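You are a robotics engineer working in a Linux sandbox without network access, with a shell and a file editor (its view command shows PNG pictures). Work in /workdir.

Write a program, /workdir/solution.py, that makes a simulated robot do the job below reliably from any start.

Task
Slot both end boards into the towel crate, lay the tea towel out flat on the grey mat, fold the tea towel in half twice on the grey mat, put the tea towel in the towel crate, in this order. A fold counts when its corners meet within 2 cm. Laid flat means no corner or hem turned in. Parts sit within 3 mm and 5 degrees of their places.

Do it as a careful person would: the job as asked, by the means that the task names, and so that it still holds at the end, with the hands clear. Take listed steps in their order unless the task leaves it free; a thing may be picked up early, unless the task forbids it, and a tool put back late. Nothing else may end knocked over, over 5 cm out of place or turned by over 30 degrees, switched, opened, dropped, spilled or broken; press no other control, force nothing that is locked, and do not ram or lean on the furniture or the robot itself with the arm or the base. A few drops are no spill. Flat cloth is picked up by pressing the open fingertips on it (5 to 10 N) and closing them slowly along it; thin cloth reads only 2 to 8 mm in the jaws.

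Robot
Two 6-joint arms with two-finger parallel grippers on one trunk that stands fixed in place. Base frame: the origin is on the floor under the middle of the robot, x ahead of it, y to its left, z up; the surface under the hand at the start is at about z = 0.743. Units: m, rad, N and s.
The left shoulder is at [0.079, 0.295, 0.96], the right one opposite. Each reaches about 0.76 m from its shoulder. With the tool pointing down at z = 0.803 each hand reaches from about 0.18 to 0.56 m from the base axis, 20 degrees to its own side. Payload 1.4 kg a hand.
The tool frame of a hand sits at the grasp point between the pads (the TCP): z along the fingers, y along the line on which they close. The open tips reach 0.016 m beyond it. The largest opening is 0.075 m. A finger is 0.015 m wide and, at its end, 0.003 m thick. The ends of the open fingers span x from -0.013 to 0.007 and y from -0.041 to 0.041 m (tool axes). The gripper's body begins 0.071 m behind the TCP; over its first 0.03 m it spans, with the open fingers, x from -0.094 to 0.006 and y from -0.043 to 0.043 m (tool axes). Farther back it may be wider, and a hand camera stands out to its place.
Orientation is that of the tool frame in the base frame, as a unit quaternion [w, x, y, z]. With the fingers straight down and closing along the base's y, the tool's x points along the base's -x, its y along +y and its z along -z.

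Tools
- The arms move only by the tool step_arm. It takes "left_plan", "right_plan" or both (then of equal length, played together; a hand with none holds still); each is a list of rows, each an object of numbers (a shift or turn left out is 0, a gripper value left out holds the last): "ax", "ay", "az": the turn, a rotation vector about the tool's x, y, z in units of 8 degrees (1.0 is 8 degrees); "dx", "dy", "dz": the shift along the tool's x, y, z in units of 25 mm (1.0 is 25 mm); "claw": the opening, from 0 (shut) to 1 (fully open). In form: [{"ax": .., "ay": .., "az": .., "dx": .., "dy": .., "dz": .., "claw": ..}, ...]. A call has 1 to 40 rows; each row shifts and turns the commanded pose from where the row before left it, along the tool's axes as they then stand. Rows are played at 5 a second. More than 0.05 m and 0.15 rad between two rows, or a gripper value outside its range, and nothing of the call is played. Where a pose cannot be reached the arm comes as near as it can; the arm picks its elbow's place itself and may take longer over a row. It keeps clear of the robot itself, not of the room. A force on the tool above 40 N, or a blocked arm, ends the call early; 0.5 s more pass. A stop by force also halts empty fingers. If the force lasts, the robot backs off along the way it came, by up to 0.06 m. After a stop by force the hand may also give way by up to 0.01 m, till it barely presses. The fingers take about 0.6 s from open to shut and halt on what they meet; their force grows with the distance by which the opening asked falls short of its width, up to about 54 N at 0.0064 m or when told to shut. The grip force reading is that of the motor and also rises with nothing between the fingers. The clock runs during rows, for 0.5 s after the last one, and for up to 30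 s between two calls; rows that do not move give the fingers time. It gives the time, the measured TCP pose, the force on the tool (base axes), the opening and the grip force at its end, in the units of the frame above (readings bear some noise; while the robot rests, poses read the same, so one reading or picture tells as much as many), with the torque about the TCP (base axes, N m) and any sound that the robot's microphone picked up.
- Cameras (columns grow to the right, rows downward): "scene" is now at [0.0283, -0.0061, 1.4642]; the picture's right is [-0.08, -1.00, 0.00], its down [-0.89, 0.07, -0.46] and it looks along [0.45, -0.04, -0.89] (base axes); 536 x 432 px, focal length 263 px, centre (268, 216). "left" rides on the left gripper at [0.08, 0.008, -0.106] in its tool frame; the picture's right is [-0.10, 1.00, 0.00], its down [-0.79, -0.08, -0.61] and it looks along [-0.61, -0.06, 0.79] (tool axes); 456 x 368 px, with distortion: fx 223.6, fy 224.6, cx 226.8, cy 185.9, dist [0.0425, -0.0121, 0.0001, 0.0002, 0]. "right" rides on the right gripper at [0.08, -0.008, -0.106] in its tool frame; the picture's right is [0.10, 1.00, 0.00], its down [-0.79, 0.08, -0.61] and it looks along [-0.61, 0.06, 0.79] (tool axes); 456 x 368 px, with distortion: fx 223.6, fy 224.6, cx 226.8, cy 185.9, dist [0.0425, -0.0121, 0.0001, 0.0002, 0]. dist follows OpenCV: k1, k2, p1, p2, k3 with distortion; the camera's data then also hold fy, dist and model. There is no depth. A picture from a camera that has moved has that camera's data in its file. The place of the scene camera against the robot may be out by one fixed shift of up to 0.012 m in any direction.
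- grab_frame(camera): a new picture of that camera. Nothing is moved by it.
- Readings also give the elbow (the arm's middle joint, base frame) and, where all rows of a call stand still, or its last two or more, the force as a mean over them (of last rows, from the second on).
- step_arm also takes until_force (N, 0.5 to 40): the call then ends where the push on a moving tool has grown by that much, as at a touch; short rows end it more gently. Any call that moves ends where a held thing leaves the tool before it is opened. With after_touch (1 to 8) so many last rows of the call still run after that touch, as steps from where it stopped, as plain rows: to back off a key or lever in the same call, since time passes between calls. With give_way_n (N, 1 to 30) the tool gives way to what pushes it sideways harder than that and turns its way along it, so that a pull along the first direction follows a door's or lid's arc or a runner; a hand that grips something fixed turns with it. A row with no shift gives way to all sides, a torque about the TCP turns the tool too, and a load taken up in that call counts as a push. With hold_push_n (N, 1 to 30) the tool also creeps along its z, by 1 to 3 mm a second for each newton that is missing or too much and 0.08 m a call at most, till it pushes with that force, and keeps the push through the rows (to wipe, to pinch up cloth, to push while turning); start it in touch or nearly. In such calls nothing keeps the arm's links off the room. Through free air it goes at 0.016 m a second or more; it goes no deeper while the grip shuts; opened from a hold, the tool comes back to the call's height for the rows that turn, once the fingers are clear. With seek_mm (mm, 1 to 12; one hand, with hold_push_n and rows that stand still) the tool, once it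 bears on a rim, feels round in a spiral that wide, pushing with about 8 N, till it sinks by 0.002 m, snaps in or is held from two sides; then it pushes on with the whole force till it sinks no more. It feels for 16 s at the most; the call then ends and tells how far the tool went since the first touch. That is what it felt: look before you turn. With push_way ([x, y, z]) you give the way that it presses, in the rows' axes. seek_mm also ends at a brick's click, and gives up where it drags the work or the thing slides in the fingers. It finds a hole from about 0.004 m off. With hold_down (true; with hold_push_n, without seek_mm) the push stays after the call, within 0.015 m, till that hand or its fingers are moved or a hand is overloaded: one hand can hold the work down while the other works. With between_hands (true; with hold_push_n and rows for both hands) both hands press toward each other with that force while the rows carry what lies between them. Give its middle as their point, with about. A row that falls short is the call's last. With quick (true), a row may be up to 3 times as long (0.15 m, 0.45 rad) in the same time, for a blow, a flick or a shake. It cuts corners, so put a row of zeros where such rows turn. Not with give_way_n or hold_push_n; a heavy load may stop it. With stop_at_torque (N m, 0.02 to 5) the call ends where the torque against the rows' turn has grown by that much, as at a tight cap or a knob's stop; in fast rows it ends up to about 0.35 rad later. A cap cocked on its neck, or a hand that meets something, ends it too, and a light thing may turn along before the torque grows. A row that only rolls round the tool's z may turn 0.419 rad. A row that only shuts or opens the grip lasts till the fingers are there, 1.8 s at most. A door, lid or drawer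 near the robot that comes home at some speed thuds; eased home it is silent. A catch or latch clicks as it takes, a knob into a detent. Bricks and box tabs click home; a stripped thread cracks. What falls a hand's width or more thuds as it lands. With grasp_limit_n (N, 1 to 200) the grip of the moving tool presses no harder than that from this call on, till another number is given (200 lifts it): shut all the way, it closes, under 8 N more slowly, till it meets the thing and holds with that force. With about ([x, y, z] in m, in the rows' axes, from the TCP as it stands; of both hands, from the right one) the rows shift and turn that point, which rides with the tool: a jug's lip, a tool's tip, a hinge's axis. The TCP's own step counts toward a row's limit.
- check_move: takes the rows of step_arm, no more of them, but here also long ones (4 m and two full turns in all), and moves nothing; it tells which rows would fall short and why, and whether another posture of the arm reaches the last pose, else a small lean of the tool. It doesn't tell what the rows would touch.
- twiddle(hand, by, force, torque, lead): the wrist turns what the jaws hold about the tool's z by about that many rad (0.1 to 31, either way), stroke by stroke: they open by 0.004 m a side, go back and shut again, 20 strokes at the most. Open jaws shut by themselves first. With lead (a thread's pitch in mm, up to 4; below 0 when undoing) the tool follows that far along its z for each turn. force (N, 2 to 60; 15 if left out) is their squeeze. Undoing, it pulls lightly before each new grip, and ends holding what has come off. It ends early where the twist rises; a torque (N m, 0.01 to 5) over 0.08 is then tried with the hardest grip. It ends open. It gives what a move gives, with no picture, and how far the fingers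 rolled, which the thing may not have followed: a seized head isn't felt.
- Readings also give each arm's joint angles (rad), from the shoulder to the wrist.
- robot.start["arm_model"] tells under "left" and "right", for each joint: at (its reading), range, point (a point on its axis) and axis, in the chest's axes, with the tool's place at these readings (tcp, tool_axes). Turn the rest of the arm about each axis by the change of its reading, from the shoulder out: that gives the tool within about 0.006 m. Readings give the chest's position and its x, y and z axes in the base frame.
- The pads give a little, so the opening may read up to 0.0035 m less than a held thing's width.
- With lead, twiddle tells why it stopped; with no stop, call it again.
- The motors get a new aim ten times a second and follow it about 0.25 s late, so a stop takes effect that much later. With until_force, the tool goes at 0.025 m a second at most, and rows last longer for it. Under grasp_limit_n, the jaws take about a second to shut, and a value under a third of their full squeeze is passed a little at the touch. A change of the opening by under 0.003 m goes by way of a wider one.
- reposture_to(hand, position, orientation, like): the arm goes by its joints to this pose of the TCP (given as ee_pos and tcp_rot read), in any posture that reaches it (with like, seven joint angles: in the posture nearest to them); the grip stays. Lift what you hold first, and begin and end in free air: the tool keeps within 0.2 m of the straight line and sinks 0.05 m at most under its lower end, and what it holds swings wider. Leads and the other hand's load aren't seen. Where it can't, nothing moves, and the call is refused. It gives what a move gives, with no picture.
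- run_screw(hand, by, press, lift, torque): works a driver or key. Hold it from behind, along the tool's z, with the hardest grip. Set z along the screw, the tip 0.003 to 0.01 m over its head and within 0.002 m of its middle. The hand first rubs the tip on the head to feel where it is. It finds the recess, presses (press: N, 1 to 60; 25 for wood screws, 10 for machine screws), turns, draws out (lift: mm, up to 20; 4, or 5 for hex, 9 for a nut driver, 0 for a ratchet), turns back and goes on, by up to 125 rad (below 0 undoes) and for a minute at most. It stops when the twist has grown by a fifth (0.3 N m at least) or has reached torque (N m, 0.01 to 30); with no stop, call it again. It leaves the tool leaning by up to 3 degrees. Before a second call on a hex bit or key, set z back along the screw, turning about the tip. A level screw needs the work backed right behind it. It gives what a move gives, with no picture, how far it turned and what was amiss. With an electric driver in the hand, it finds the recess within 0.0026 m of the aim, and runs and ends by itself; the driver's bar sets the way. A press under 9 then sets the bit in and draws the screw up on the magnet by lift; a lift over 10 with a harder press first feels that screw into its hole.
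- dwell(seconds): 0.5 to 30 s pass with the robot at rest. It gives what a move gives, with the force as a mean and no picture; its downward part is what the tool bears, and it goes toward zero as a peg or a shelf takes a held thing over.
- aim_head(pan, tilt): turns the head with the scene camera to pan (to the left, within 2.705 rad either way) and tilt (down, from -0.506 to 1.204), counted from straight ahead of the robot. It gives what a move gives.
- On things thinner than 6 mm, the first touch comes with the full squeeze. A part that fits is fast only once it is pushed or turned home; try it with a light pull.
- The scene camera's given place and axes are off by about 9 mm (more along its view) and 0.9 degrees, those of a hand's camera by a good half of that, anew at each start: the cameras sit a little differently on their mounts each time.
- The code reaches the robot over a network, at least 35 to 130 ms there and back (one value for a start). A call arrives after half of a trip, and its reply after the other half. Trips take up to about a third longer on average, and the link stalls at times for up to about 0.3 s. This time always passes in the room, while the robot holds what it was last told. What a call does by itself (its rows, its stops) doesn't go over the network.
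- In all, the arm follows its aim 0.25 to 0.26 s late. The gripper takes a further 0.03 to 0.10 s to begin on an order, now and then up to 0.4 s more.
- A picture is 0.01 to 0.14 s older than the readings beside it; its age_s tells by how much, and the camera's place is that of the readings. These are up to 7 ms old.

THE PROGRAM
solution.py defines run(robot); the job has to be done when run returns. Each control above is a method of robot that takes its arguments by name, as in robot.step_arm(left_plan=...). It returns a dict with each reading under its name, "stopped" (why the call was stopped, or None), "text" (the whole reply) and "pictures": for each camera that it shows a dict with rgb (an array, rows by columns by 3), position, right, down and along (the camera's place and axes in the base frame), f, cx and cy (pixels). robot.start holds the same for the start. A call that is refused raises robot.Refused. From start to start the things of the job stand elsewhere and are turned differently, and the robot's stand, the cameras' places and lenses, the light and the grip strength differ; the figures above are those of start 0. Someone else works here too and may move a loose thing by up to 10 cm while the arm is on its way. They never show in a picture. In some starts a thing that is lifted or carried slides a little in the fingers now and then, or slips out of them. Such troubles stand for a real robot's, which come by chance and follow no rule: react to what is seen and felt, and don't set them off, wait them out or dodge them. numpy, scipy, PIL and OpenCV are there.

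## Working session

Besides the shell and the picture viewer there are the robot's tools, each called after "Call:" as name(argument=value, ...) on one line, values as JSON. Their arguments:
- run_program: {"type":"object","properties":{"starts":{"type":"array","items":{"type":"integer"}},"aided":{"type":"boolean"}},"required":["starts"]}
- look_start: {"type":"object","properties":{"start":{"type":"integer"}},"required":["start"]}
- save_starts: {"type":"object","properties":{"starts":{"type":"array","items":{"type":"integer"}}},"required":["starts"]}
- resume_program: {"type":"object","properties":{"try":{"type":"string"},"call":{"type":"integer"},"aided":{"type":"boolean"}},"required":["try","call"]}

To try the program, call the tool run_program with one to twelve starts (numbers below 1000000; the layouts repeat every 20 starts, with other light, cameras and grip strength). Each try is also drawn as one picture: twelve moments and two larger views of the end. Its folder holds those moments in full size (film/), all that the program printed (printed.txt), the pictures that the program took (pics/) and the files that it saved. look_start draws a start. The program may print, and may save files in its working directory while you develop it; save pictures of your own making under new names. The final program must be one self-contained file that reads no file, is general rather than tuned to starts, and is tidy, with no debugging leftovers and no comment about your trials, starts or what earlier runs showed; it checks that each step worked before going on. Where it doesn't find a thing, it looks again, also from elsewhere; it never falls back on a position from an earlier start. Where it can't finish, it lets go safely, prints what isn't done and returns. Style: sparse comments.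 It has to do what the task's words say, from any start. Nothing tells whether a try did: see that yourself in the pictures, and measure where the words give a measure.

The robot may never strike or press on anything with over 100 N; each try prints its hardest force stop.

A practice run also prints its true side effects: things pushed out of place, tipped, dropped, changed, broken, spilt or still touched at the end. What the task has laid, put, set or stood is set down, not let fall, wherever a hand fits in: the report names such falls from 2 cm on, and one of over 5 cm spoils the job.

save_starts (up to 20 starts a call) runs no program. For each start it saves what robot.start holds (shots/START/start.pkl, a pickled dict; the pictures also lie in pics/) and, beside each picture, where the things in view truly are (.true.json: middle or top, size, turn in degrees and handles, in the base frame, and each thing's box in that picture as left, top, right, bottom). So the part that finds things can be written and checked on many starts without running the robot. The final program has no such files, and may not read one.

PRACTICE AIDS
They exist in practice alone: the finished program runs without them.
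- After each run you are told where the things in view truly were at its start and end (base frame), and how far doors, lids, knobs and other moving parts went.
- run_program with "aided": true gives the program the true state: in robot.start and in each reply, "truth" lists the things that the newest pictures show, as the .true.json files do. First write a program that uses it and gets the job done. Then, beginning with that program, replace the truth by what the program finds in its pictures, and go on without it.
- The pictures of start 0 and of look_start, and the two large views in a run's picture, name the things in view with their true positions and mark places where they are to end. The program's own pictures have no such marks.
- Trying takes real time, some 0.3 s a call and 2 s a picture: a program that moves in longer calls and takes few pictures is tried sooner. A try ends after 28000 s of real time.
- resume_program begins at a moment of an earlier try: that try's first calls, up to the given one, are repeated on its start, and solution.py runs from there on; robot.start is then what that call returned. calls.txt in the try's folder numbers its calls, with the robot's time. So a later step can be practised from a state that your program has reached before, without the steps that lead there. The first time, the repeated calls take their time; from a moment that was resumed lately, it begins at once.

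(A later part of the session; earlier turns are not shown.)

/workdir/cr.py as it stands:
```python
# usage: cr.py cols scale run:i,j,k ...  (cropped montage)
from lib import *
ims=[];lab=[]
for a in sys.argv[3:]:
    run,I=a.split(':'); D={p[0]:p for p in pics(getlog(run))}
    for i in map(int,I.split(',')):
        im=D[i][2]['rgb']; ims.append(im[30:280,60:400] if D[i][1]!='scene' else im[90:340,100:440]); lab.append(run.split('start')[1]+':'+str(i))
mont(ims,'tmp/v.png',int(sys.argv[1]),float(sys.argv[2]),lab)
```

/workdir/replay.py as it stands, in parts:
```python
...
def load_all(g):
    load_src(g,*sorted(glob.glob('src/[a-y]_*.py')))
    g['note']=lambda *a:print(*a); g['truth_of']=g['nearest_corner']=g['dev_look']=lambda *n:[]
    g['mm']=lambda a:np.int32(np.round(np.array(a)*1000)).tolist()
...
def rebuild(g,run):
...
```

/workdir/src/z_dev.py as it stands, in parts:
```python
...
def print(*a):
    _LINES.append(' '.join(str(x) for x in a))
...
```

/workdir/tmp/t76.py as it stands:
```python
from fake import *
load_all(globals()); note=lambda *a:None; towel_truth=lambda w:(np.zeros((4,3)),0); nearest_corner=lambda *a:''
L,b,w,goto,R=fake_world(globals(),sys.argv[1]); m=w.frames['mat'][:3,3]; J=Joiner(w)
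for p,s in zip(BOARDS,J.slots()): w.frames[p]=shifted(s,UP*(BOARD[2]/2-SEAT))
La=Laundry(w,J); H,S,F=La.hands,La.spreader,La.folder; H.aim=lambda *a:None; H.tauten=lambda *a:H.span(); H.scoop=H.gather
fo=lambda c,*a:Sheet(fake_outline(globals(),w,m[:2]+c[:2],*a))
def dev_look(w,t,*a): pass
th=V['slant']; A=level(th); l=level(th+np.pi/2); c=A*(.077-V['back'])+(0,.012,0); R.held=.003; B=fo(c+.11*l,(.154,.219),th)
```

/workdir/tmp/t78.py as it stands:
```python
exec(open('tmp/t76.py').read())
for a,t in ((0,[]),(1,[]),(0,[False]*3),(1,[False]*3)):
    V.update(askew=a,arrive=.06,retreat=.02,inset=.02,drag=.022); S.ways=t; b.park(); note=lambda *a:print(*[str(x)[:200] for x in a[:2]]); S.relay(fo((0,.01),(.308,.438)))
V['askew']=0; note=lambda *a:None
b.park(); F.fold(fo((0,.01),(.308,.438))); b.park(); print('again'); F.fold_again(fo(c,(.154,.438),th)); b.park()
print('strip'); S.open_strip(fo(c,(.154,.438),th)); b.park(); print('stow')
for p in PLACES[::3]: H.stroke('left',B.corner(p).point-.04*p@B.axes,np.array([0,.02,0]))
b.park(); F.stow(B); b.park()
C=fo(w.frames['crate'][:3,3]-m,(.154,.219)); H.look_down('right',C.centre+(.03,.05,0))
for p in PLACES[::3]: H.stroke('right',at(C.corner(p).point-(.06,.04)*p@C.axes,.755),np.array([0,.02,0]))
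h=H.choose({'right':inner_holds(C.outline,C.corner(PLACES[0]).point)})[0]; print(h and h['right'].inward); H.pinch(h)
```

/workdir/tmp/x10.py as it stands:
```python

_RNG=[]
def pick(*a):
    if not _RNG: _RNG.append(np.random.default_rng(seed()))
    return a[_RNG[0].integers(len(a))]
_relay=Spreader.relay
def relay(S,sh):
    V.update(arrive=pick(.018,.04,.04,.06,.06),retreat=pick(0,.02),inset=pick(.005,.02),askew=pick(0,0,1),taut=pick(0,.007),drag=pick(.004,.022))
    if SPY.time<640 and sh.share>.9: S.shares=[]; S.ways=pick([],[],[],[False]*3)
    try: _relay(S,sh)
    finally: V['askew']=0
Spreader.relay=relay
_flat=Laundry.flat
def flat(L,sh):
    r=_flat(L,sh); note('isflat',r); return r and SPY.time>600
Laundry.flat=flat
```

```bash
cd /workdir && ./mkall tmp/x10.py && ./py tmp/t78.py 018_start1 | tail -5; wc solution.py
```

```text
pinch {'left': ([306, 116], -90, 0.042, 0.97, '', 0.003), 'right': ([306, -220], 90, 0.042, 0.97, '', 0.003)}
again
strip
stow
[-1.     -0.0016  0.    ]
  2369  14390 125583 solution.py
```

Call:
run_program(starts=[124,125,126,127,128,129,130,131,132,133,134,135], aided=true)

```text
start 124: the program ran to its end; ended at 909 s after 445 calls; force stops 0; side effects: none; picture: runs/093_start124/film.png
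truly, at the start (base frame, m): end board middle [0.297, 0.355, 0.778], turned -92.0 degrees; end board middle [0.347, 0.353, 0.778], turned -92.0 degrees; tea towel middle [0.498, 0.309, 0.759], its own corners [[0.451, 0.386, 0.741], [0.403, 0.274, 0.741], [0.595, 0.3, 0.741], [0.554, 0.376, 0.741]], 24% lying open; grey mat top [0.445, -0.07, 0.743], turned -90.0 degrees; towel crate top [0.405, -0.465, 0.748], turned -90.0 degrees; board rest middle [0.322, 0.354, 0.75], turned -92.0 degrees; towel crate middle [0.405, -0.465, 0.77], turned -90.0 degrees
truly, at the end (base frame, m): end board middle [0.24, -0.464, 0.781], turned 90.0 degrees; end board middle [0.57, -0.466, 0.781], turned -90.0 degrees; tea towel middle [0.45, -0.027, 0.746], its own corners [[0.597, -0.255, 0.745], [0.292, -0.221, 0.744], [0.3, 0.195, 0.752], [0.579, 0.139, 0.744]], 91% lying open; grey mat top [0.445, -0.07, 0.743], turned -90.0 degrees; towel crate top [0.405, -0.465, 0.748], turned -90.0 degrees; board rest middle [0.319, 0.354, 0.75], turned -91.0 degrees; towel crate middle [0.405, -0.465, 0.77], turned -90.0 degrees
Not done: lay the towel out flat; fold it once; fold it twice; put it in the crate
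! END 909 spread 539 seated [True, True]
wall 2983 cpu 70

start 125: the program ran to its end; ended at 910 s after 436 calls; force stops 0; side effects: none; picture: runs/093_start125/film.png
truly, at the start (base frame, m): end board middle [0.237, 0.328, 0.778], turned -96.0 degrees; end board middle [0.287, 0.323, 0.778], turned -96.0 degrees; tea towel middle [0.498, 0.309, 0.759], its own corners [[0.451, 0.386, 0.741], [0.403, 0.274, 0.741], [0.595, 0.3, 0.741], [0.554, 0.376, 0.741]], 24% lying open; grey mat top [0.445, -0.07, 0.743], turned -90.0 degrees; towel crate top [0.405, -0.465, 0.748], turned -90.0 degrees; board rest middle [0.262, 0.326, 0.75], turned -96.0 degrees
truly, at the end (base frame, m): end board middle [0.24, -0.464, 0.781], turned 90.0 degrees; end board middle [0.57, -0.466, 0.781], turned -90.0 degrees; tea towel middle [0.46, -0.068, 0.747], its own corners [[0.589, -0.299, 0.744], [0.313, -0.247, 0.75], [0.299, 0.104, 0.744], [0.606, 0.128, 0.748]], 86% lying open; grey mat top [0.445, -0.07, 0.743], turned -90.0 degrees; towel crate top [0.405, -0.465, 0.748], turned -90.0 degrees; towel crate middle [0.405, -0.465, 0.77], turned -90.0 degrees; board rest middle [0.259, 0.327, 0.75], turned -93.0 degrees
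Not done: lay the towel out flat; fold it once; fold it twice; put it in the crate
! END 910 spread 496 seated [True, True]
wall 2878 cpu 67

start 126: the program ran to its end; ended at 937 s after 450 calls; force stops 0; side effects: none; picture: runs/093_start126/film.png
truly, at the start (base frame, m): end board middle [0.275, 0.32, 0.778], turned -83.0 degrees; end board middle [0.324, 0.327, 0.778], turned -83.0 degrees; tea towel middle [0.498, 0.309, 0.759], its own corners [[0.451, 0.386, 0.741], [0.403, 0.274, 0.741], [0.595, 0.3, 0.741], [0.554, 0.376, 0.741]], 24% lying open; grey mat top [0.445, -0.07, 0.743], turned -90.0 degrees; towel crate top [0.405, -0.465, 0.748], turned -90.0 degrees; board rest middle [0.3, 0.324, 0.75], turned -83.0 degrees; towel crate middle [0.405, -0.465, 0.77], turned -90.0 degrees
truly, at the end (base frame, m): end board middle [0.24, -0.464, 0.781], turned 90.0 degrees; end board middle [0.57, -0.466, 0.781], turned -90.0 degrees; tea towel middle [0.435, -0.039, 0.746], its own corners [[0.565, -0.256, 0.745], [0.269, -0.223, 0.749], [0.303, 0.17, 0.744], [0.57, 0.106, 0.745]], 89% lying open; grey mat top [0.445, -0.07, 0.743], turned -90.0 degrees; towel crate top [0.405, -0.465, 0.748], turned -90.0 degrees; towel crate middle [0.405, -0.465, 0.77], turned -90.0 degrees; board rest middle [0.299, 0.323, 0.75], turned -83.0 degrees
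Not done: lay the towel out flat; fold it once; fold it twice; put it in the crate
! END 936 spread 500 seated [True, True]
wall 2952 cpu 70

start 127: the program ran to its end; ended at 837 s after 436 calls; force stops 0; side effects: none; picture: runs/093_start127/film.png
truly, at the start (base frame, m): end board middle [0.298, 0.356, 0.778], turned -84.0 degrees; end board middle [0.348, 0.361, 0.778], turned -84.0 degrees; tea towel middle [0.498, 0.309, 0.759], its own corners [[0.451, 0.386, 0.741], [0.403, 0.274, 0.741], [0.595, 0.3, 0.741], [0.554, 0.376, 0.741]], 24% lying open; grey mat top [0.445, -0.07, 0.743], turned -90.0 degrees; towel crate top [0.405, -0.465, 0.748], turned -90.0 degrees; board rest middle [0.323, 0.358, 0.75], turned -84.0 degrees
truly, at the end (base frame, m): 
Done.
! END 837 spread 13 seated [True, True]
wall 2543 cpu 63

start 128: the program ran to its end; ended at 912 s after 454 calls; force stops 0; side effects: none; picture: runs/093_start128/film.png
truly, at the start (base frame, m): end board middle [0.242, 0.327, 0.778], turned -81.0 degrees; end board middle [0.292, 0.335, 0.778], turned -81.0 degrees; tea towel middle [0.498, 0.309, 0.759], its own corners [[0.451, 0.386, 0.741], [0.403, 0.274, 0.741], [0.595, 0.3, 0.741], [0.554, 0.376, 0.741]], 24% lying open; grey mat top [0.445, -0.07, 0.743], turned -90.0 degrees; board rest middle [0.267, 0.331, 0.75], turned -81.0 degrees; towel crate middle [0.405, -0.465, 0.77], turned -90.0 degrees
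truly, at the end (base frame, m): end board middle [0.239, -0.464, 0.781], turned 90.0 degrees; end board middle [0.57, -0.466, 0.781], turned -90.0 degrees; tea towel middle [0.46, -0.056, 0.746], its own corners [[0.313, -0.263, 0.744], [0.594, -0.276, 0.747], [0.614, 0.147, 0.744], [0.317, 0.148, 0.749]], 92% lying open; grey mat top [0.445, -0.07, 0.743], turned -90.0 degrees; towel crate top [0.405, -0.465, 0.748], turned -90.0 degrees; board rest middle [0.266, 0.331, 0.75], turned -81.0 degrees; towel crate middle [0.405, -0.465, 0.77], turned -90.0 degrees
Not done: lay the towel out flat; fold it once; fold it twice; put it in the crate
! END 912 spread 509 seated [True, True]
wall 2789 cpu 64

start 129: the program ran to its end; ended at 921 s after 467 calls; force stops 0; side effects: none; picture: runs/093_start129/film.png
truly, at the start (base frame, m): end board middle [0.255, 0.318, 0.778], turned -82.0 degrees; end board middle [0.305, 0.325, 0.778], turned -82.0 degrees; tea towel middle [0.498, 0.309, 0.759], its own corners [[0.451, 0.386, 0.741], [0.403, 0.274, 0.741], [0.595, 0.3, 0.741], [0.554, 0.376, 0.741]], 24% lying open; grey mat top [0.445, -0.07, 0.743], turned -90.0 degrees; towel crate top [0.405, -0.465, 0.748], turned -90.0 degrees; board rest middle [0.28, 0.322, 0.75], turned -82.0 degrees
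truly, at the end (base frame, m): end board middle [0.239, -0.464, 0.781], turned 90.0 degrees; end board middle [0.57, -0.466, 0.781], turned -90.0 degrees; tea towel middle [0.443, -0.048, 0.746], its own corners [[0.565, -0.245, 0.747], [0.346, -0.231, 0.745], [0.275, 0.156, 0.746], [0.537, 0.105, 0.746]], 88% lying open; grey mat top [0.445, -0.07, 0.743], turned -90.0 degrees; towel crate top [0.405, -0.465, 0.748], turned -90.0 degrees; towel crate middle [0.405, -0.465, 0.77], turned -90.0 degrees; board rest middle [0.28, 0.322, 0.75], turned -79.0 degrees
Not done: lay the towel out flat; fold it once; fold it twice; put it in the crate
! END 921 spread 495 seated [True, True]
wall 2816 cpu 65

start 130: the program ran to its end; ended at 921 s after 461 calls; force stops 0; side effects: none; picture: runs/093_start130/film.png
truly, at the start (base frame, m): end board middle [0.281, 0.323, 0.778], turned -82.0 degrees; end board middle [0.33, 0.33, 0.778], turned -82.0 degrees; tea towel middle [0.498, 0.309, 0.759], its own corners [[0.451, 0.386, 0.741], [0.403, 0.274, 0.741], [0.595, 0.3, 0.741], [0.554, 0.376, 0.741]], 24% lying open; grey mat top [0.445, -0.07, 0.743], turned -90.0 degrees; towel crate top [0.405, -0.465, 0.748], turned -90.0 degrees; board rest middle [0.305, 0.326, 0.75], turned -82.0 degrees
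truly, at the end (base frame, m): end board middle [0.24, -0.465, 0.781], turned 90.0 degrees; end board middle [0.57, -0.466, 0.781], turned -90.0 degrees; tea towel middle [0.455, -0.055, 0.746], its own corners [[0.298, -0.271, 0.744], [0.594, -0.255, 0.744], [0.583, 0.16, 0.744], [0.306, 0.165, 0.744]], 93% lying open; grey mat top [0.445, -0.07, 0.743], turned -90.0 degrees; towel crate top [0.405, -0.465, 0.748], turned -90.0 degrees; towel crate middle [0.405, -0.465, 0.77], turned -90.0 degrees; board rest middle [0.305, 0.326, 0.75], turned -81.0 degrees
Not done: lay the towel out flat; fold it once; fold it twice; put it in the crate
! END 920 spread 517 seated [True, True]
wall 2855 cpu 74

start 131: the program ran to its end; ended at 912 s after 473 calls; force stops 0; side effects: none; picture: runs/093_start131/film.png
truly, at the start (base frame, m): end board middle [0.248, 0.348, 0.778], turned -80.0 degrees; end board middle [0.298, 0.357, 0.778], turned -80.0 degrees; tea towel middle [0.498, 0.309, 0.759], its own corners [[0.451, 0.386, 0.741], [0.403, 0.274, 0.741], [0.595, 0.3, 0.741], [0.554, 0.376, 0.741]], 24% lying open; grey mat top [0.445, -0.07, 0.743], turned -90.0 degrees; towel crate top [0.405, -0.465, 0.748], turned -90.0 degrees; board rest middle [0.273, 0.352, 0.75], turned -80.0 degrees
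truly, at the end (base frame, m): end board middle [0.24, -0.464, 0.781], turned 90.0 degrees; end board middle [0.571, -0.465, 0.781], turned -90.0 degrees; tea towel middle [0.467, -0.051, 0.745], its own corners [[0.62, 0.165, 0.744], [0.313, 0.155, 0.753], [0.311, -0.254, 0.744], [0.591, -0.231, 0.749]], 96% lying open; grey mat top [0.445, -0.07, 0.743], turned -90.0 degrees; towel crate top [0.405, -0.465, 0.748], turned -90.0 degrees; towel crate middle [0.405, -0.465, 0.77], turned -90.0 degrees; board rest middle [0.272, 0.352, 0.75], turned -80.0 degrees
Not done: lay the towel out flat; fold it once; fold it twice; put it in the crate
! END 912 spread 521 seated [True, True]
wall 2936 cpu 67

start 132: the program ran to its end; ended at 916 s after 458 calls; force stops 0; side effects: none; picture: runs/093_start132/film.png
truly, at the start (base frame, m): end board middle [0.289, 0.331, 0.778], turned -100.0 degrees; end board middle [0.338, 0.322, 0.778], turned -100.0 degrees; tea towel middle [0.498, 0.309, 0.759], its own corners [[0.451, 0.386, 0.741], [0.403, 0.274, 0.741], [0.595, 0.3, 0.741], [0.554, 0.376, 0.741]], 24% lying open; grey mat top [0.445, -0.07, 0.743], turned -90.0 degrees; board rest middle [0.314, 0.326, 0.75], turned -100.0 degrees; towel crate middle [0.405, -0.465, 0.77], turned -90.0 degrees
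truly, at the end (base frame, m): end board middle [0.239, -0.464, 0.781], turned 90.0 degrees; end board middle [0.57, -0.466, 0.781], turned -90.0 degrees; tea towel middle [0.427, -0.056, 0.746], its own corners [[0.284, -0.275, 0.744], [0.588, -0.254, 0.754], [0.591, 0.15, 0.747], [0.331, 0.107, 0.744]], 92% lying open; grey mat top [0.445, -0.07, 0.743], turned -90.0 degrees; towel crate top [0.405, -0.465, 0.748], turned -90.0 degrees; towel crate middle [0.405, -0.465, 0.77], turned -90.0 degrees; board rest middle [0.309, 0.328, 0.75], turned -99.0 degrees
Not done: lay the towel out flat; fold it once; fold it twice; put it in the crate
! END 916 spread 524 seated [True, True]
wall 2848 cpu 70

start 133: the program ran to its end; ended at 929 s after 466 calls; force stops 11, the hardest at 40 N; side effects: none; picture: runs/093_start133/film.png
truly, at the start (base frame, m): end board middle [0.277, 0.35, 0.778], turned -110.0 degrees; end board middle [0.324, 0.333, 0.778], turned -110.0 degrees; tea towel middle [0.498, 0.309, 0.759], its own corners [[0.451, 0.386, 0.741], [0.403, 0.274, 0.741], [0.595, 0.3, 0.741], [0.554, 0.376, 0.741]], 24% lying open; grey mat top [0.445, -0.07, 0.743], turned -90.0 degrees; towel crate top [0.405, -0.465, 0.748], turned -90.0 degrees; board rest middle [0.301, 0.342, 0.75], turned -110.0 degrees
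truly, at the end (base frame, m): end board middle [0.239, -0.464, 0.781], turned 90.0 degrees; end board middle [0.57, -0.466, 0.781], turned -90.0 degrees; tea towel middle [0.474, -0.082, 0.756], its own corners [[0.419, -0.246, 0.744], [0.42, -0.139, 0.757], [0.587, 0.136, 0.744], [0.494, -0.112, 0.754]], 26% lying open; grey mat top [0.445, -0.07, 0.743], turned -90.0 degrees; towel crate top [0.405, -0.465, 0.748], turned -90.0 degrees; board rest middle [0.3, 0.342, 0.75], turned -110.0 degrees; towel crate middle [0.405, -0.465, 0.77], turned -90.0 degrees
Not done: lay the towel out flat; fold it once; fold it twice; put it in the crate
! END 928 spread 417 seated [True, True]
wall 2671 cpu 75

start 134: the program ran to its end; ended at 919 s after 477 calls; force stops 0; side effects: none; picture: runs/093_start134/film.png
truly, at the start (base frame, m): end board middle [0.302, 0.314, 0.778], turned -90.0 degrees; end board middle [0.352, 0.315, 0.778], turned -90.0 degrees; tea towel middle [0.498, 0.309, 0.759], its own corners [[0.451, 0.386, 0.741], [0.403, 0.274, 0.741], [0.595, 0.3, 0.741], [0.554, 0.376, 0.741]], 24% lying open; grey mat top [0.445, -0.07, 0.743], turned -90.0 degrees; towel crate top [0.405, -0.465, 0.748], turned -90.0 degrees; board rest middle [0.327, 0.315, 0.75], turned -90.0 degrees
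truly, at the end (base frame, m): end board middle [0.24, -0.465, 0.781], turned 90.0 degrees; end board middle [0.57, -0.465, 0.781], turned -90.0 degrees; tea towel middle [0.452, -0.056, 0.744], its own corners [[0.612, -0.274, 0.745], [0.31, -0.263, 0.763], [0.317, 0.153, 0.765], [0.61, 0.162, 0.744]], 100% lying open; grey mat top [0.445, -0.07, 0.743], turned -90.0 degrees; towel crate top [0.405, -0.465, 0.748], turned -90.0 degrees; towel crate middle [0.405, -0.465, 0.77], turned -90.0 degrees; board rest middle [0.326, 0.315, 0.75], turned -89.0 degrees
Not done: lay the towel out flat; fold it once; fold it twice; put it in the crate
! END 919 spread 520 seated [True, True]
wall 2807 cpu 64

start 135: the program ran to its end; ended at 921 s after 458 calls; force stops 0; side effects: none; picture: runs/093_start135/film.png
truly, at the start (base frame, m): end board middle [0.276, 0.369, 0.778], turned -85.0 degrees; end board middle [0.326, 0.374, 0.778], turned -85.0 degrees; tea towel middle [0.498, 0.309, 0.759], its own corners [[0.451, 0.386, 0.741], [0.403, 0.274, 0.741], [0.595, 0.3, 0.741], [0.554, 0.376, 0.741]], 24% lying open; grey mat top [0.445, -0.07, 0.743], turned -90.0 degrees; towel crate top [0.405, -0.465, 0.748], turned -90.0 degrees; board rest middle [0.301, 0.372, 0.75], turned -85.0 degrees; towel crate middle [0.405, -0.465, 0.77], turned -90.0 degrees
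truly, at the end (base frame, m): end board middle [0.239, -0.464, 0.781], turned 90.0 degrees; end board middle [0.569, -0.465, 0.781], turned -90.0 degrees; tea towel middle [0.463, -0.061, 0.745], its own corners [[0.304, -0.272, 0.744], [0.601, -0.273, 0.744], [0.619, 0.154, 0.744], [0.312, 0.15, 0.747]], 97% lying open; grey mat top [0.445, -0.07, 0.743], turned -90.0 degrees; towel crate top [0.405, -0.465, 0.748], turned -90.0 degrees; board rest middle [0.3, 0.372, 0.75], turned -84.0 degrees; towel crate middle [0.405, -0.465, 0.77], turned -90.0 degrees
Not done: lay the towel out flat; fold it once; fold it twice; put it in the crate
! END 920 spread 530 seated [True, True]
wall 2785 cpu 65
```

```bash
cd /workdir && cat > tmp/t88.py <<'E'
import glob,re,sys,numpy as np
R=[]
for run in sorted(glob.glob('runs/%s_*'%sys.argv[1])):
    ls=open(run+'/out.txt').read().split('\n'); prev=None; cur=None; seq=[]
    for k,l in enumerate(ls):
        m=re.match(r'\[(\d+) (\d+)s\] (\w+)(.*)',l)
        if not m: continue
        i,t,tag,rest=int(m[1]),int(m[2]),m[3],m[4]
        if tag=='look':
            mm_=re.match(r' ([\d.]+) ([\d.]+) (\[.*?\]) (\[.*?\]) dent (-?\d+)',rest)
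            s=dict(i=i,t=t,share=float(mm_[1]),open=float(mm_[2]),q=eval(mm_[3]),len=eval(mm_[4]),dent=int(mm_[5]),flat='isflat True' in ls[k+1]+ls[min(k+2,len(ls)-1)])
            if cur: cur.update(after=s); R.append(cur)
            seq.append('%s%d%s'%('' if not cur else 'T' if cur['toward'] else 'A',round(100*s['share']),'*' if s['flat'] else '')+('' if len(sys.argv)<3 else '(%d)'%i))
            prev=s; cur=None
        elif tag=='relay':
            cur=dict(run=run[5:],toward='True' in rest[:6],V=eval(rest[rest.index('{'):]),before=prev)
        elif tag=='failed': cur=None; seq.append('F')
        elif tag in('FLAT','OPEN','UNDO','DONE','BOARDS'): seq.append(tag+str(t))
    print(run[-3:],*seq)
import pickle; pickle.dump(R,open('tmp/relays.pkl','wb'))
for tw in (False,True):
    S=[r for r in R if r['toward']==tw and r['before']['share']>.85]
    print('toward' if tw else 'away',len(S))
    for k in ('arrive','retreat','inset','askew','taut','drag'):
        print('  ',k,*['%s: n%d %.3f d%d f%d |'%(v,len(T),np.mean([r['after']['share'] for r in T]),np.median([r['after']['dent'] for r in T]),sum(r['after']['flat'] for r in T)) for v in sorted({r['V'][k] for r in S}) for T in [[r for r in S if r['V'][k]==v]]])
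E
python3 tmp/t88.py 093
```

```text
124 BOARDS182 23 58 44 86 A102* A103 T104* T104* A101 A99 T101 A102 F 30 59 83
125 F F BOARDS225 22 38 44 82 A101 T99 A100 A100 A99 T100 A101 A98 T88 A93
126 BOARDS180 23 43 88 A102* A99 T104* A105* A103 A103 T100 T97 A100 A100 T99 A95 T89 A95 T92
127 F BOARDS247 23 40 88 A95 A98 T104* A103 A97 T98 A102 A103* FLAT680 DONE835
128 BOARDS184 23 35 81 A101 T85 A98 T90 A104* A102 T96 A97 T95 A102 T95 T97 A98 T93 A102
129 BOARDS183 23 48 91 A102 A102 T99 T101 A97 A97 A97 T92 T89 A97 T94 A99 T97 A98 T92
130 BOARDS185 23 41 39 42 34 90 A105* A103 T101 A94 A101 A102 F 34 87 A102 T96
131 BOARDS187 23 47 86 F 84 A97 T101 T97 T99 T92 T96 A99 T94 T93 A98 T98 A96 T96 A97
132 BOARDS184 23 61 82 A99 T104 F 99 T102 T95 A105* T101 A104 T97 A100 T101 A100 T103 A98 T100 A98
133 BOARDS191 23 57 88 F 85 F 32 F 30 F 30 F 27 F 27 F 21 F 34 F 33 F 31 F 31 F 31 F 31 F 30 F 30 F 28 F 32 F 32 F 26 F
134 BOARDS185 23 52 84 A103 A102 T95 T100 T94 T95 T94 T94 T91 T94 A97 T93 A97 T103* FLAT813 OPEN847 72
135 BOARDS189 23 40 82 A95 T98 T98 T95 T97 T101 T97 T100 T94 T94 A100 A101 T95 A101 T93 A90
away 63
   arrive 0.018: n11 0.990 d20 f2 | 0.04: n23 0.995 d24 f2 | 0.06: n29 1.001 d17 f3 |
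   retreat 0: n36 1.001 d18 f3 | 0.02: n27 0.992 d17 f4 |
   inset 0.005: n32 0.995 d19 f2 | 0.02: n31 0.999 d18 f5 |
   askew 0: n40 1.001 d18 f4 | 1: n23 0.990 d21 f3 |
   taut 0: n38 1.000 d17 f4 | 0.007: n25 0.993 d21 f3 |
   drag 0.004: n33 0.994 d18 f2 | 0.022: n30 1.001 d19 f5 |
toward 68
   arrive 0.018: n13 0.975 d17 f1 | 0.04: n34 0.961 d26 f3 | 0.06: n21 0.971 d26 f1 |
   retreat 0: n33 0.966 d22 f3 | 0.02: n35 0.967 d27 f2 |
   inset 0.005: n34 0.958 d27 f1 | 0.02: n34 0.976 d20 f4 |
   askew 0: n37 0.980 d19 f5 | 1: n31 0.951 d29 f0 |
   taut 0: n26 0.962 d25 f0 | 0.007: n42 0.970 d23 f5 |
   drag 0.004: n37 0.951 d29 f1 | 0.022: n31 0.986 d19 f4 |
```

```bash
cd /workdir && grep -n "failed" runs/093_*/out.txt | cut -c10-120 | head -50; sed -n '/BOARDS/,$p' runs/093_start133/out.txt | cut -c1-190 | head -60
```

```text
start124/out.txt:140:[358 721s] failed stopped in row 15 (right hand): the held thing left the tool; the comman
start125/out.txt:14:[43 76s] failed the first board has slipped out of the hand
start125/out.txt:20:[53 100s] failed stopped in row 6 (right hand): the held thing left the tool; the commanded
start127/out.txt:36:[86 148s] failed stopped in row 12 (right hand): the held thing left the tool; the commande
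start130/out.txt:137:[364 720s] failed stopped in row 13 (left hand): the held thing left the tool; the command
start131/out.txt:73:[188 335s] failed the towel is no longer where it was seen
start132/out.txt:87:[222 413s] failed the towel is no longer where it was seen
start133/out.txt:74:[190 349s] failed stopped in row 2 (left hand): the held thing left the tool; the commanded
start133/out.txt:81:[209 379s] failed stopped in row 16 (left hand): the held thing left the tool; the commande
start133/out.txt:87:[228 422s] failed stopped in row 4 (right hand): the force on the tool passed its limit at 
start133/out.txt:91:[237 444s] failed stopped in row 23 (right hand): the force on the tool passed its limit at
start133/out.txt:97:[252 475s] failed stopped in row 3 (right hand): the force on the tool passed its limit at 
start133/out.txt:101:[260 494s] failed stopped in row 13 (right hand): the force on the tool passed its limit a
start133/out.txt:106:[269 514s] failed stopped in row 15 (right hand): the held thing left the tool; the comman
start133/out.txt:112:[282 545s] failed stopped in row 10 (right hand): the force on the tool passed its limit a
start133/out.txt:119:[303 587s] failed the right hand holds no cloth
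start133/out.txt:125:[316 617s] failed stopped in row 9 (right hand): the force on the tool passed its limit at
start133/out.txt:130:[329 646s] failed stopped in row 6 (left hand): the force on the tool passed its limit at 
start133/out.txt:137:[347 681s] failed the right hand holds no cloth
start133/out.txt:144:[365 717s] failed the right hand holds no cloth
start133/out.txt:151:[383 751s] failed the right hand holds no cloth
start133/out.txt:155:[391 769s] failed stopped in row 16 (right hand): the force on the tool passed its limit a
start133/out.txt:160:[400 789s] failed stopped in row 12 (right hand): the held thing left the tool; the comman
start133/out.txt:166:[413 819s] failed stopped in row 7 (right hand): the force on the tool passed its limit at
start133/out.txt:171:[428 847s] failed the towel is no longer where it was seen
start133/out.txt:177:[441 877s] failed stopped in row 4 (right hand): the force on the tool passed its limit at
start133/out.txt:183:[458 914s] failed stopped in row 8 (right hand): the force on the tool passed its limit at
[115 191s] BOARDS
[116 191s] crate 183 0.9433 0.0001
[116 191s] look 0.23 0.24 [0.0, 0.2, 0.5, 0.0] [260, 210, 127, 101] dent 126
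[116 191s] isflat False
[120 205s] pinch {'left': ([602, 327], -91, 0.042, 0.45, 'c3:64', 0.0022)}
[122 209s] hang 0.4921 [422, 445, 121, 92]
[128 225s] pinch {'right': ([378, 82], 100, 0.06, 0.0, 'c1:49', 0.004)}
[134 233s] taut 0.0187 0.3494
[140 246s] crate 184 0.9485 0.0005
[140 246s] look 0.57 0.56 [0.2, 0.0, 0.8, 0.2] [420, 408, 279, 75] dent 101
[140 246s] isflat False
[144 259s] pinch {'right': ([532, -131], 112, 0.042, 0.81, 'c0:30', 0.0025)}
[146 263s] hang 0.3554 [0, 276, 375, 360]
[154 281s] pinch {'left': ([420, -121], -122, 0.042, 0.5, 'c3:52', 0.0021)}
[160 289s] taut 0.0183 0.4367
[163 296s] neighbours [(np.float64(1.34), 'left', [528, 54], 0.89), (np.float64(0.65), 'right', [530, -139], 0.69)]
[169 308s] pinch {'left': ([479, 19], -126, 0.042, 0.89, 'c3:29', 0.0024)}
[173 314s] taut 0.0177 0.3384
[179 327s] crate 182 0.9381 0.0002
[179 327s] look 0.88 0.83 [0.0, 0.0, 0.4, 0.9] [391, 439, 274, 266] dent 24
[179 327s] isflat False
[179 327s] relay False {'slant': 0.2, 'back': 0.08, 'plough': 0.004, 'past': -0.004, 'aside': -0.006, 'shift': 0.008, 'arrive': 0.018, 'retreat': 0.02, 'inset': 0.02, 'askew': 0, 'taut': 0.0
[184 339s] pinch {'left': ([543, 137], -131, 0.042, 0.85, 'c2:10', 0.0), 'right': ([520, -202], 132, 0.042, 0.43, 'c1:33', 0.0022)}
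[189 348s] pinch {'left': ([533, 114], -131, 0.054, 0.85, 'c2:20', 0.0026)}
[190 349s] failed stopped in row 2 (left hand): the held thing left the tool; the commanded pose is now the measured one
[194 356s] crate 186 0.9588 0.0004
[194 356s] look 0.85 0.81 [0.0, 0.2, 0.0, 0.0] [409, 370, 248, 263] dent 39
[194 356s] isflat False
[194 356s] relay True {'slant': 0.2, 'back': 0.08, 'plough': 0.004, 'past': -0.004, 'aside': -0.006, 'shift': 0.008, 'arrive': 0.06, 'retreat': 0, 'inset': 0.005, 'askew': 0, 'taut': 0.007, 
[199 367s] pinch {'left': ([376, 119], -58, 0.06, 0.0, 'c3:76', 0.0034), 'right': ([348, -209], 36, 0.042, 0.25, 'c0:51', 0.0028)}
[208 374s] taut 0.0184 0.3835
[209 379s] failed stopped in row 16 (left hand): the held thing left the tool; the commanded pose is now the measured one
[217 397s] crate 185 0.9536 0.0004
[217 397s] look 0.32 0.31 [0.0, 0.0, 0.0, 0.2] [329, 339, 108, 195] dent 133
[217 397s] isflat False
[221 409s] pinch {'right': ([411, -151], 126, 0.042, 0.78, 'c0:35', 0.0019)}
[223 413s] hang 0.3048 [-2, 221, 445, 327]
[228 422s] failed stopped in row 4 (right hand): the force on the tool passed its limit at 40 N (the readings are from after the stop); the commanded pose is now the measured one
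[236 437s] crate 184 0.9485 0.0006
[236 437s] look 0.30 0.28 [0.0, 0.0, 0.0, 0.0] [405, 431, 76, 34] dent 136
[236 437s] isflat False
[237 444s] failed stopped in row 23 (right hand): the force on the tool passed its limit at 40 N (the readings are from after the stop); the commanded pose is now the measured one
[241 452s] crate 184 0.9485 0.0002
[241 452s] look 0.30 0.28 [0.0, 0.0, 0.2, 0.0] [404, 443, 71, 36] dent 141
[241 452s] isflat False
[245 463s] pinch {'right': ([425, -206], 62, 0.06, 0.0, 'c0:32', 0.009)}
[247 467s] hang 0.3159 [4, 249, 462, 342]
[252 475s] failed stopped in row 3 (right hand): the force on the tool passed its limit at 40 N (the readings are from after the stop); the commanded pose is now the measured one
[259 488s] crate 185 0.9536 0.0005
[259 488s] look 0.27 0.26 [0.0, 0.0, 0.0, 0.0] [397, 441, 81, 28] dent 128
[259 488s] isflat False
[260 494s] failed stopped in row 13 (right hand): the force on the tool passed its limit at 40 N (the readings are from after the stop); the commanded pose is now the measured one
[264 499s] crate 185 0.9536 0.0005
[264 499s] look 0.27 0.26 [0.0, 0.0, 0.0, 0.0] [404, 441, 77, 27] dent 127
[264 499s] isflat False
[268 510s] pinch {'right': ([394, -195], 139, 0.06, 0.0, 'c0:67', 0.0032)}
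[269 514s] failed stopped in row 15 (right hand): the held thing left the tool; the commanded pose is now the measured one
[273 521s] crate 184 0.9485 0.0
[273 521s] look 0.21 0.21 [0.0, 0.9, 0.2, 0.0] [302, 300, 120, 18] dent 125
[273 521s] isflat False
```

```bash
cd /workdir && cat tmp/looks4.py; python3 tmp/t88.py 093 i | head -12 | cut -c1-330
```

```text
# usage: looks4.py cols scale run:i,j ...   rectified pictures (scene or hand) of the towel
from replay import *
load_all(globals()); note=lambda *a:None
ims=[];lab=[]
for a in sys.argv[3:]:
    run,ii=a.split(':'); L,b,w,goto=rebuild(globals(),run)
    for i in map(int,ii.split(',')):
        while L[i][0]!='grab_frame': i-=1
        v=goto(i); ch=Chart(v,CLOTH_Z,Hands(w).outline(v).points.mean(0),(.38,.5),.0012)
        ims.append(np.uint8(ch.rgb.clip(0,255))[::-1,::-1].copy()); lab.append(run.split('start')[1]+':'+str(i))
mont(ims,'tmp/v.png',int(sys.argv[1]),float(sys.argv[2]),lab)
124 BOARDS182 23(105) 58(131) 44(157) 86(201) A102*(217) A103(239) T104*(255) T104*(271) A101(288) A99(309) T101(325) A102(347) F 30(366) 59(391) 83(429)
125 F F BOARDS225 22(122) 38(147) 44(197) 82(240) A101(256) T99(277) A100(293) A100(309) A99(325) T100(351) A101(365) A98(379) T88(398) A93(412)
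126 BOARDS180 23(102) 43(142) 88(180) A102*(196) A99(218) T104*(234) A105*(250) A103(266) A103(283) T100(299) T97(316) A100(333) A100(349) T99(365) A95(383) T89(399) A95(415) T92(433)
127 F BOARDS247 23(143) 40(168) 88(206) A95(227) A98(248) T104*(264) A103(285) A97(301) T98(317) A102(334) A103*(351) FLAT680 DONE835
128 BOARDS184 23(113) 35(138) 81(175) A101(192) T85(208) A98(230) T90(251) A104*(267) A102(283) T96(304) A97(321) T95(338) A102(355) T95(373) T97(390) A98(407) T93(423) A102(439)
129 BOARDS183 23(113) 48(152) 91(193) A102(209) A102(226) T99(243) T101(258) A97(273) A97(289) A97(306) T92(322) T89(340) A97(357) T94(374) A99(391) T97(411) A98(429) T92(450)
130 BOARDS185 23(116) 41(141) 39(164) 42(186) 34(215) 90(253) A105*(270) A103(286) T101(302) A94(318) A101(334) A102(351) F 34(372) 87(412) A102(428) T96(444)
131 BOARDS187 23(118) 47(142) 86(180) F 84(192) A97(210) T101(226) T97(243) T99(259) T92(275) T96(293) A99(310) T94(327) T93(346) A98(373) T98(391) A96(419) T96(437) A97(455)
132 BOARDS184 23(116) 61(142) 82(178) A99(199) T104(214) F 99(226) T102(241) T95(257) A105*(275) T101(290) A104(311) T97(327) A100(348) T101(364) A100(380) T103(395) A98(411) T100(426) A98(441)
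133 BOARDS191 23(116) 57(140) 88(179) F 85(194) F 32(217) F 30(236) F 30(241) F 27(259) F 27(264) F 21(273) F 34(289) F 33(307) F 31(324) F 31(333) F 31(351) F 31(369) F 30(387) F 30(395) F 28(404) F 32(421) F 32(432) F 26(449) F
134 BOARDS185 23(119) 52(144) 84(183) A103(205) A102(221) T95(237) T100(253) T94(270) T95(288) T94(305) T94(322) T91(341) T94(358) A97(374) T93(391) A97(408) T103*(425) FLAT813 OPEN847 72(460)
135 BOARDS189 23(120) 40(145) 82(188) A95(204) T98(220) T98(236) T95(251) T97(267) T101(283) T97(298) T100(314) T94(330) T94(346) A100(362) A101(379) T95(394) A101(410) T93(426) A90(442)
```

```bash
cd /workdir && cat > tmp/t89.py <<'E'
from replay import *
load_all(globals()); note=lambda *a:None
L,b,w,goto=rebuild(globals(),'093_start133')
for i in list(range(221,240))+list(range(247,262)):
    n,kw,o=L[i]
    if n=='grab_frame': continue
    print(i,n,len(kw.get('right_plan',[])),np.round(o['right_ee_pos'],3),np.round(o['right_joint angles'],2),np.round(o['right_wrist_force']),o['right_grip_width'],(o['stopped'] or '')[:30])
E
./py tmp/t89.py; ./py cr.py 3 0.8 093_start133:223,225,227,236,241,251
```

```text
221 step_arm 20 [ 0.407 -0.156  0.778] [ 0.42  0.67  0.    1.76  0.6   1.58 -0.18] [ 3.  0. -1.] 0.0019 
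222 step_arm 17 [ 0.444 -0.017  1.216] [ 0.65  0.26  0.    0.9   0.91  1.59 -0.05] [6. 5. 3.] 0.0019 
224 step_arm 16 [ 0.423 -0.302  0.867] [-0.01  0.54  0.    1.58  0.98  1.57  0.01] [4. 1. 1.] 0.0019 
226 step_arm 11 [ 0.452 -0.418  0.86 ] [-0.41  0.9   0.    1.05  1.32  1.17 -0.43] [-1. 32. -6.] 0.0025 
228 step_arm 5 [ 0.465 -0.386  0.861] [-0.4   0.98  0.    0.98  1.38  0.95 -0.45] [-3. 10. -2.] 0.0018 stopped in row 4 (right hand):
229 step_arm 0 [ 0.469 -0.391  0.855] [-0.4   0.98  0.    0.98  1.35  0.99 -0.46] [ 4.  8. -2.] 0.0018 
230 step_arm 0 [ 0.469 -0.391  0.855] [-0.4   0.98  0.    0.98  1.35  0.99 -0.46] [ 4.  7. -1.] 0.0018 
231 step_arm 0 [ 0.469 -0.391  0.855] [-0.4   0.98  0.    0.98  1.35  0.99 -0.46] [ 4.  6. -2.] 0.0018 
232 step_arm 23 [ 0.418 -0.23   0.761] [0.24 0.74 0.   1.73 0.64 1.73 0.2 ] [ 3.  7. 17.] 0.0018 
233 step_arm 2 [ 0.418 -0.248  0.763] [0.21 0.73 0.   1.74 0.64 1.77 0.18] [ 0.  2. 15.] 0.0448 
234 step_arm 3 [ 0.406 -0.244  0.789] [0.23 0.68 0.   1.71 0.77 1.77 0.21] [ 1.  0. -2.] 0.0447 
235 step_arm 13 [ 0.176 -0.6    0.993] [-1.14  0.15  0.    1.6   1.16  1.67 -0.07] [ 3. -3.  2.] 0.0447 
237 step_arm 23 [ 0.402 -0.243  0.761] [ 0.36  0.64  0.    1.95  0.56  1.72 -1.26] [-0. -1.  1.] 0.0749 stopped in row 23 (right hand)
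238 step_arm 2 [ 0.402 -0.243  0.761] [ 0.36  0.64  0.    1.95  0.56  1.72 -1.26] [ 0. -0.  0.] 0.0451 
239 step_arm 3 [ 0.403 -0.244  0.817] [ 0.35  0.51  0.    1.89  0.76  1.72 -1.27] [-1. -1. -1.] 0.0451 
248 step_arm 16 [ 0.412 -0.303  0.872] [-0.02  0.52  0.    1.59  1.01  1.55 -0.02] [ 2.  3. -0.] 0.0035 
250 step_arm 10 [ 0.446 -0.412  0.864] [-0.4   0.87  0.    1.1   1.31  1.16 -0.43] [-3. 35. -6.] 0.0039 
252 step_arm 4 [ 0.464 -0.373  0.864] [-0.38  0.98  0.    0.99  1.39  0.95 -0.4 ] [ 8.  4. -1.] 0.003 stopped in row 3 (right hand):
253 step_arm 0 [ 0.466 -0.379  0.861] [-0.38  0.96  0.    1.    1.36  0.99 -0.42] [ 4.  9. -1.] 0.003 
254 step_arm 0 [ 0.467 -0.379  0.861] [-0.38  0.96  0.    1.    1.36  0.99 -0.42] [ 3.  8. -3.] 0.003 
255 step_arm 23 [ 0.408 -0.234  0.766] [0.23 0.72 0.   1.74 0.67 1.72 0.19] [-2.  6. 18.] 0.0039 
256 step_arm 2 [ 0.411 -0.247  0.763] [0.22 0.72 0.   1.76 0.63 1.76 0.18] [-1.  3. 13.] 0.045 
257 step_arm 3 [ 0.401 -0.241  0.798] [0.24 0.64 0.   1.74 0.78 1.77 0.2 ] [ 1.  0. -2.] 0.045 
258 step_arm 13 [ 0.182 -0.6    0.997] [-1.12  0.15  0.    1.58  1.18  1.67 -0.07] [0. 2. 0.] 0.045 
260 step_arm 13 [ 0.4   -0.305  0.81 ] [0.07 0.49 0.   1.91 0.63 1.83 0.32] [-1.  0.  0.] 0.0748 stopped in row 13 (right hand)
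261 step_arm 2 [ 0.4   -0.305  0.81 ] [0.07 0.49 0.   1.91 0.63 1.82 0.32] [0. 0. 0.] 0.0449 
```

View /workdir/tmp/v.png

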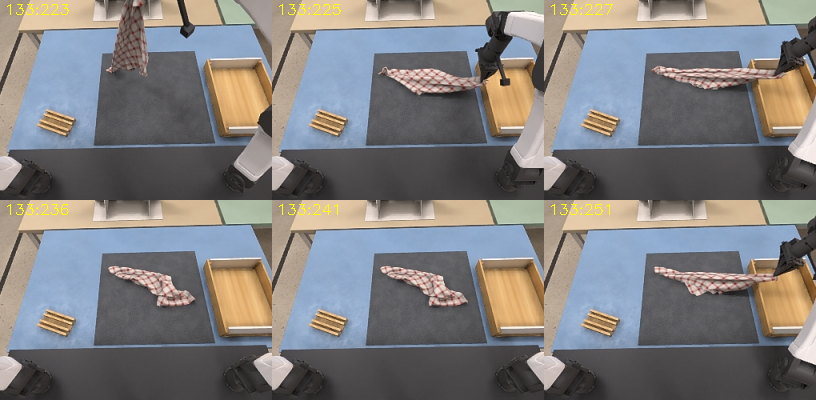

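```bash
cd /workdir && ./py tmp/looks4.py 4 0.9 093_start124:239,288,347 093_start126:266,283 093_start127:285,334 093_start128:192,283,355 093_start129:209,226 093_start130:286,428 093_start132:311 093_start134:205
```

```text
(no output)
```

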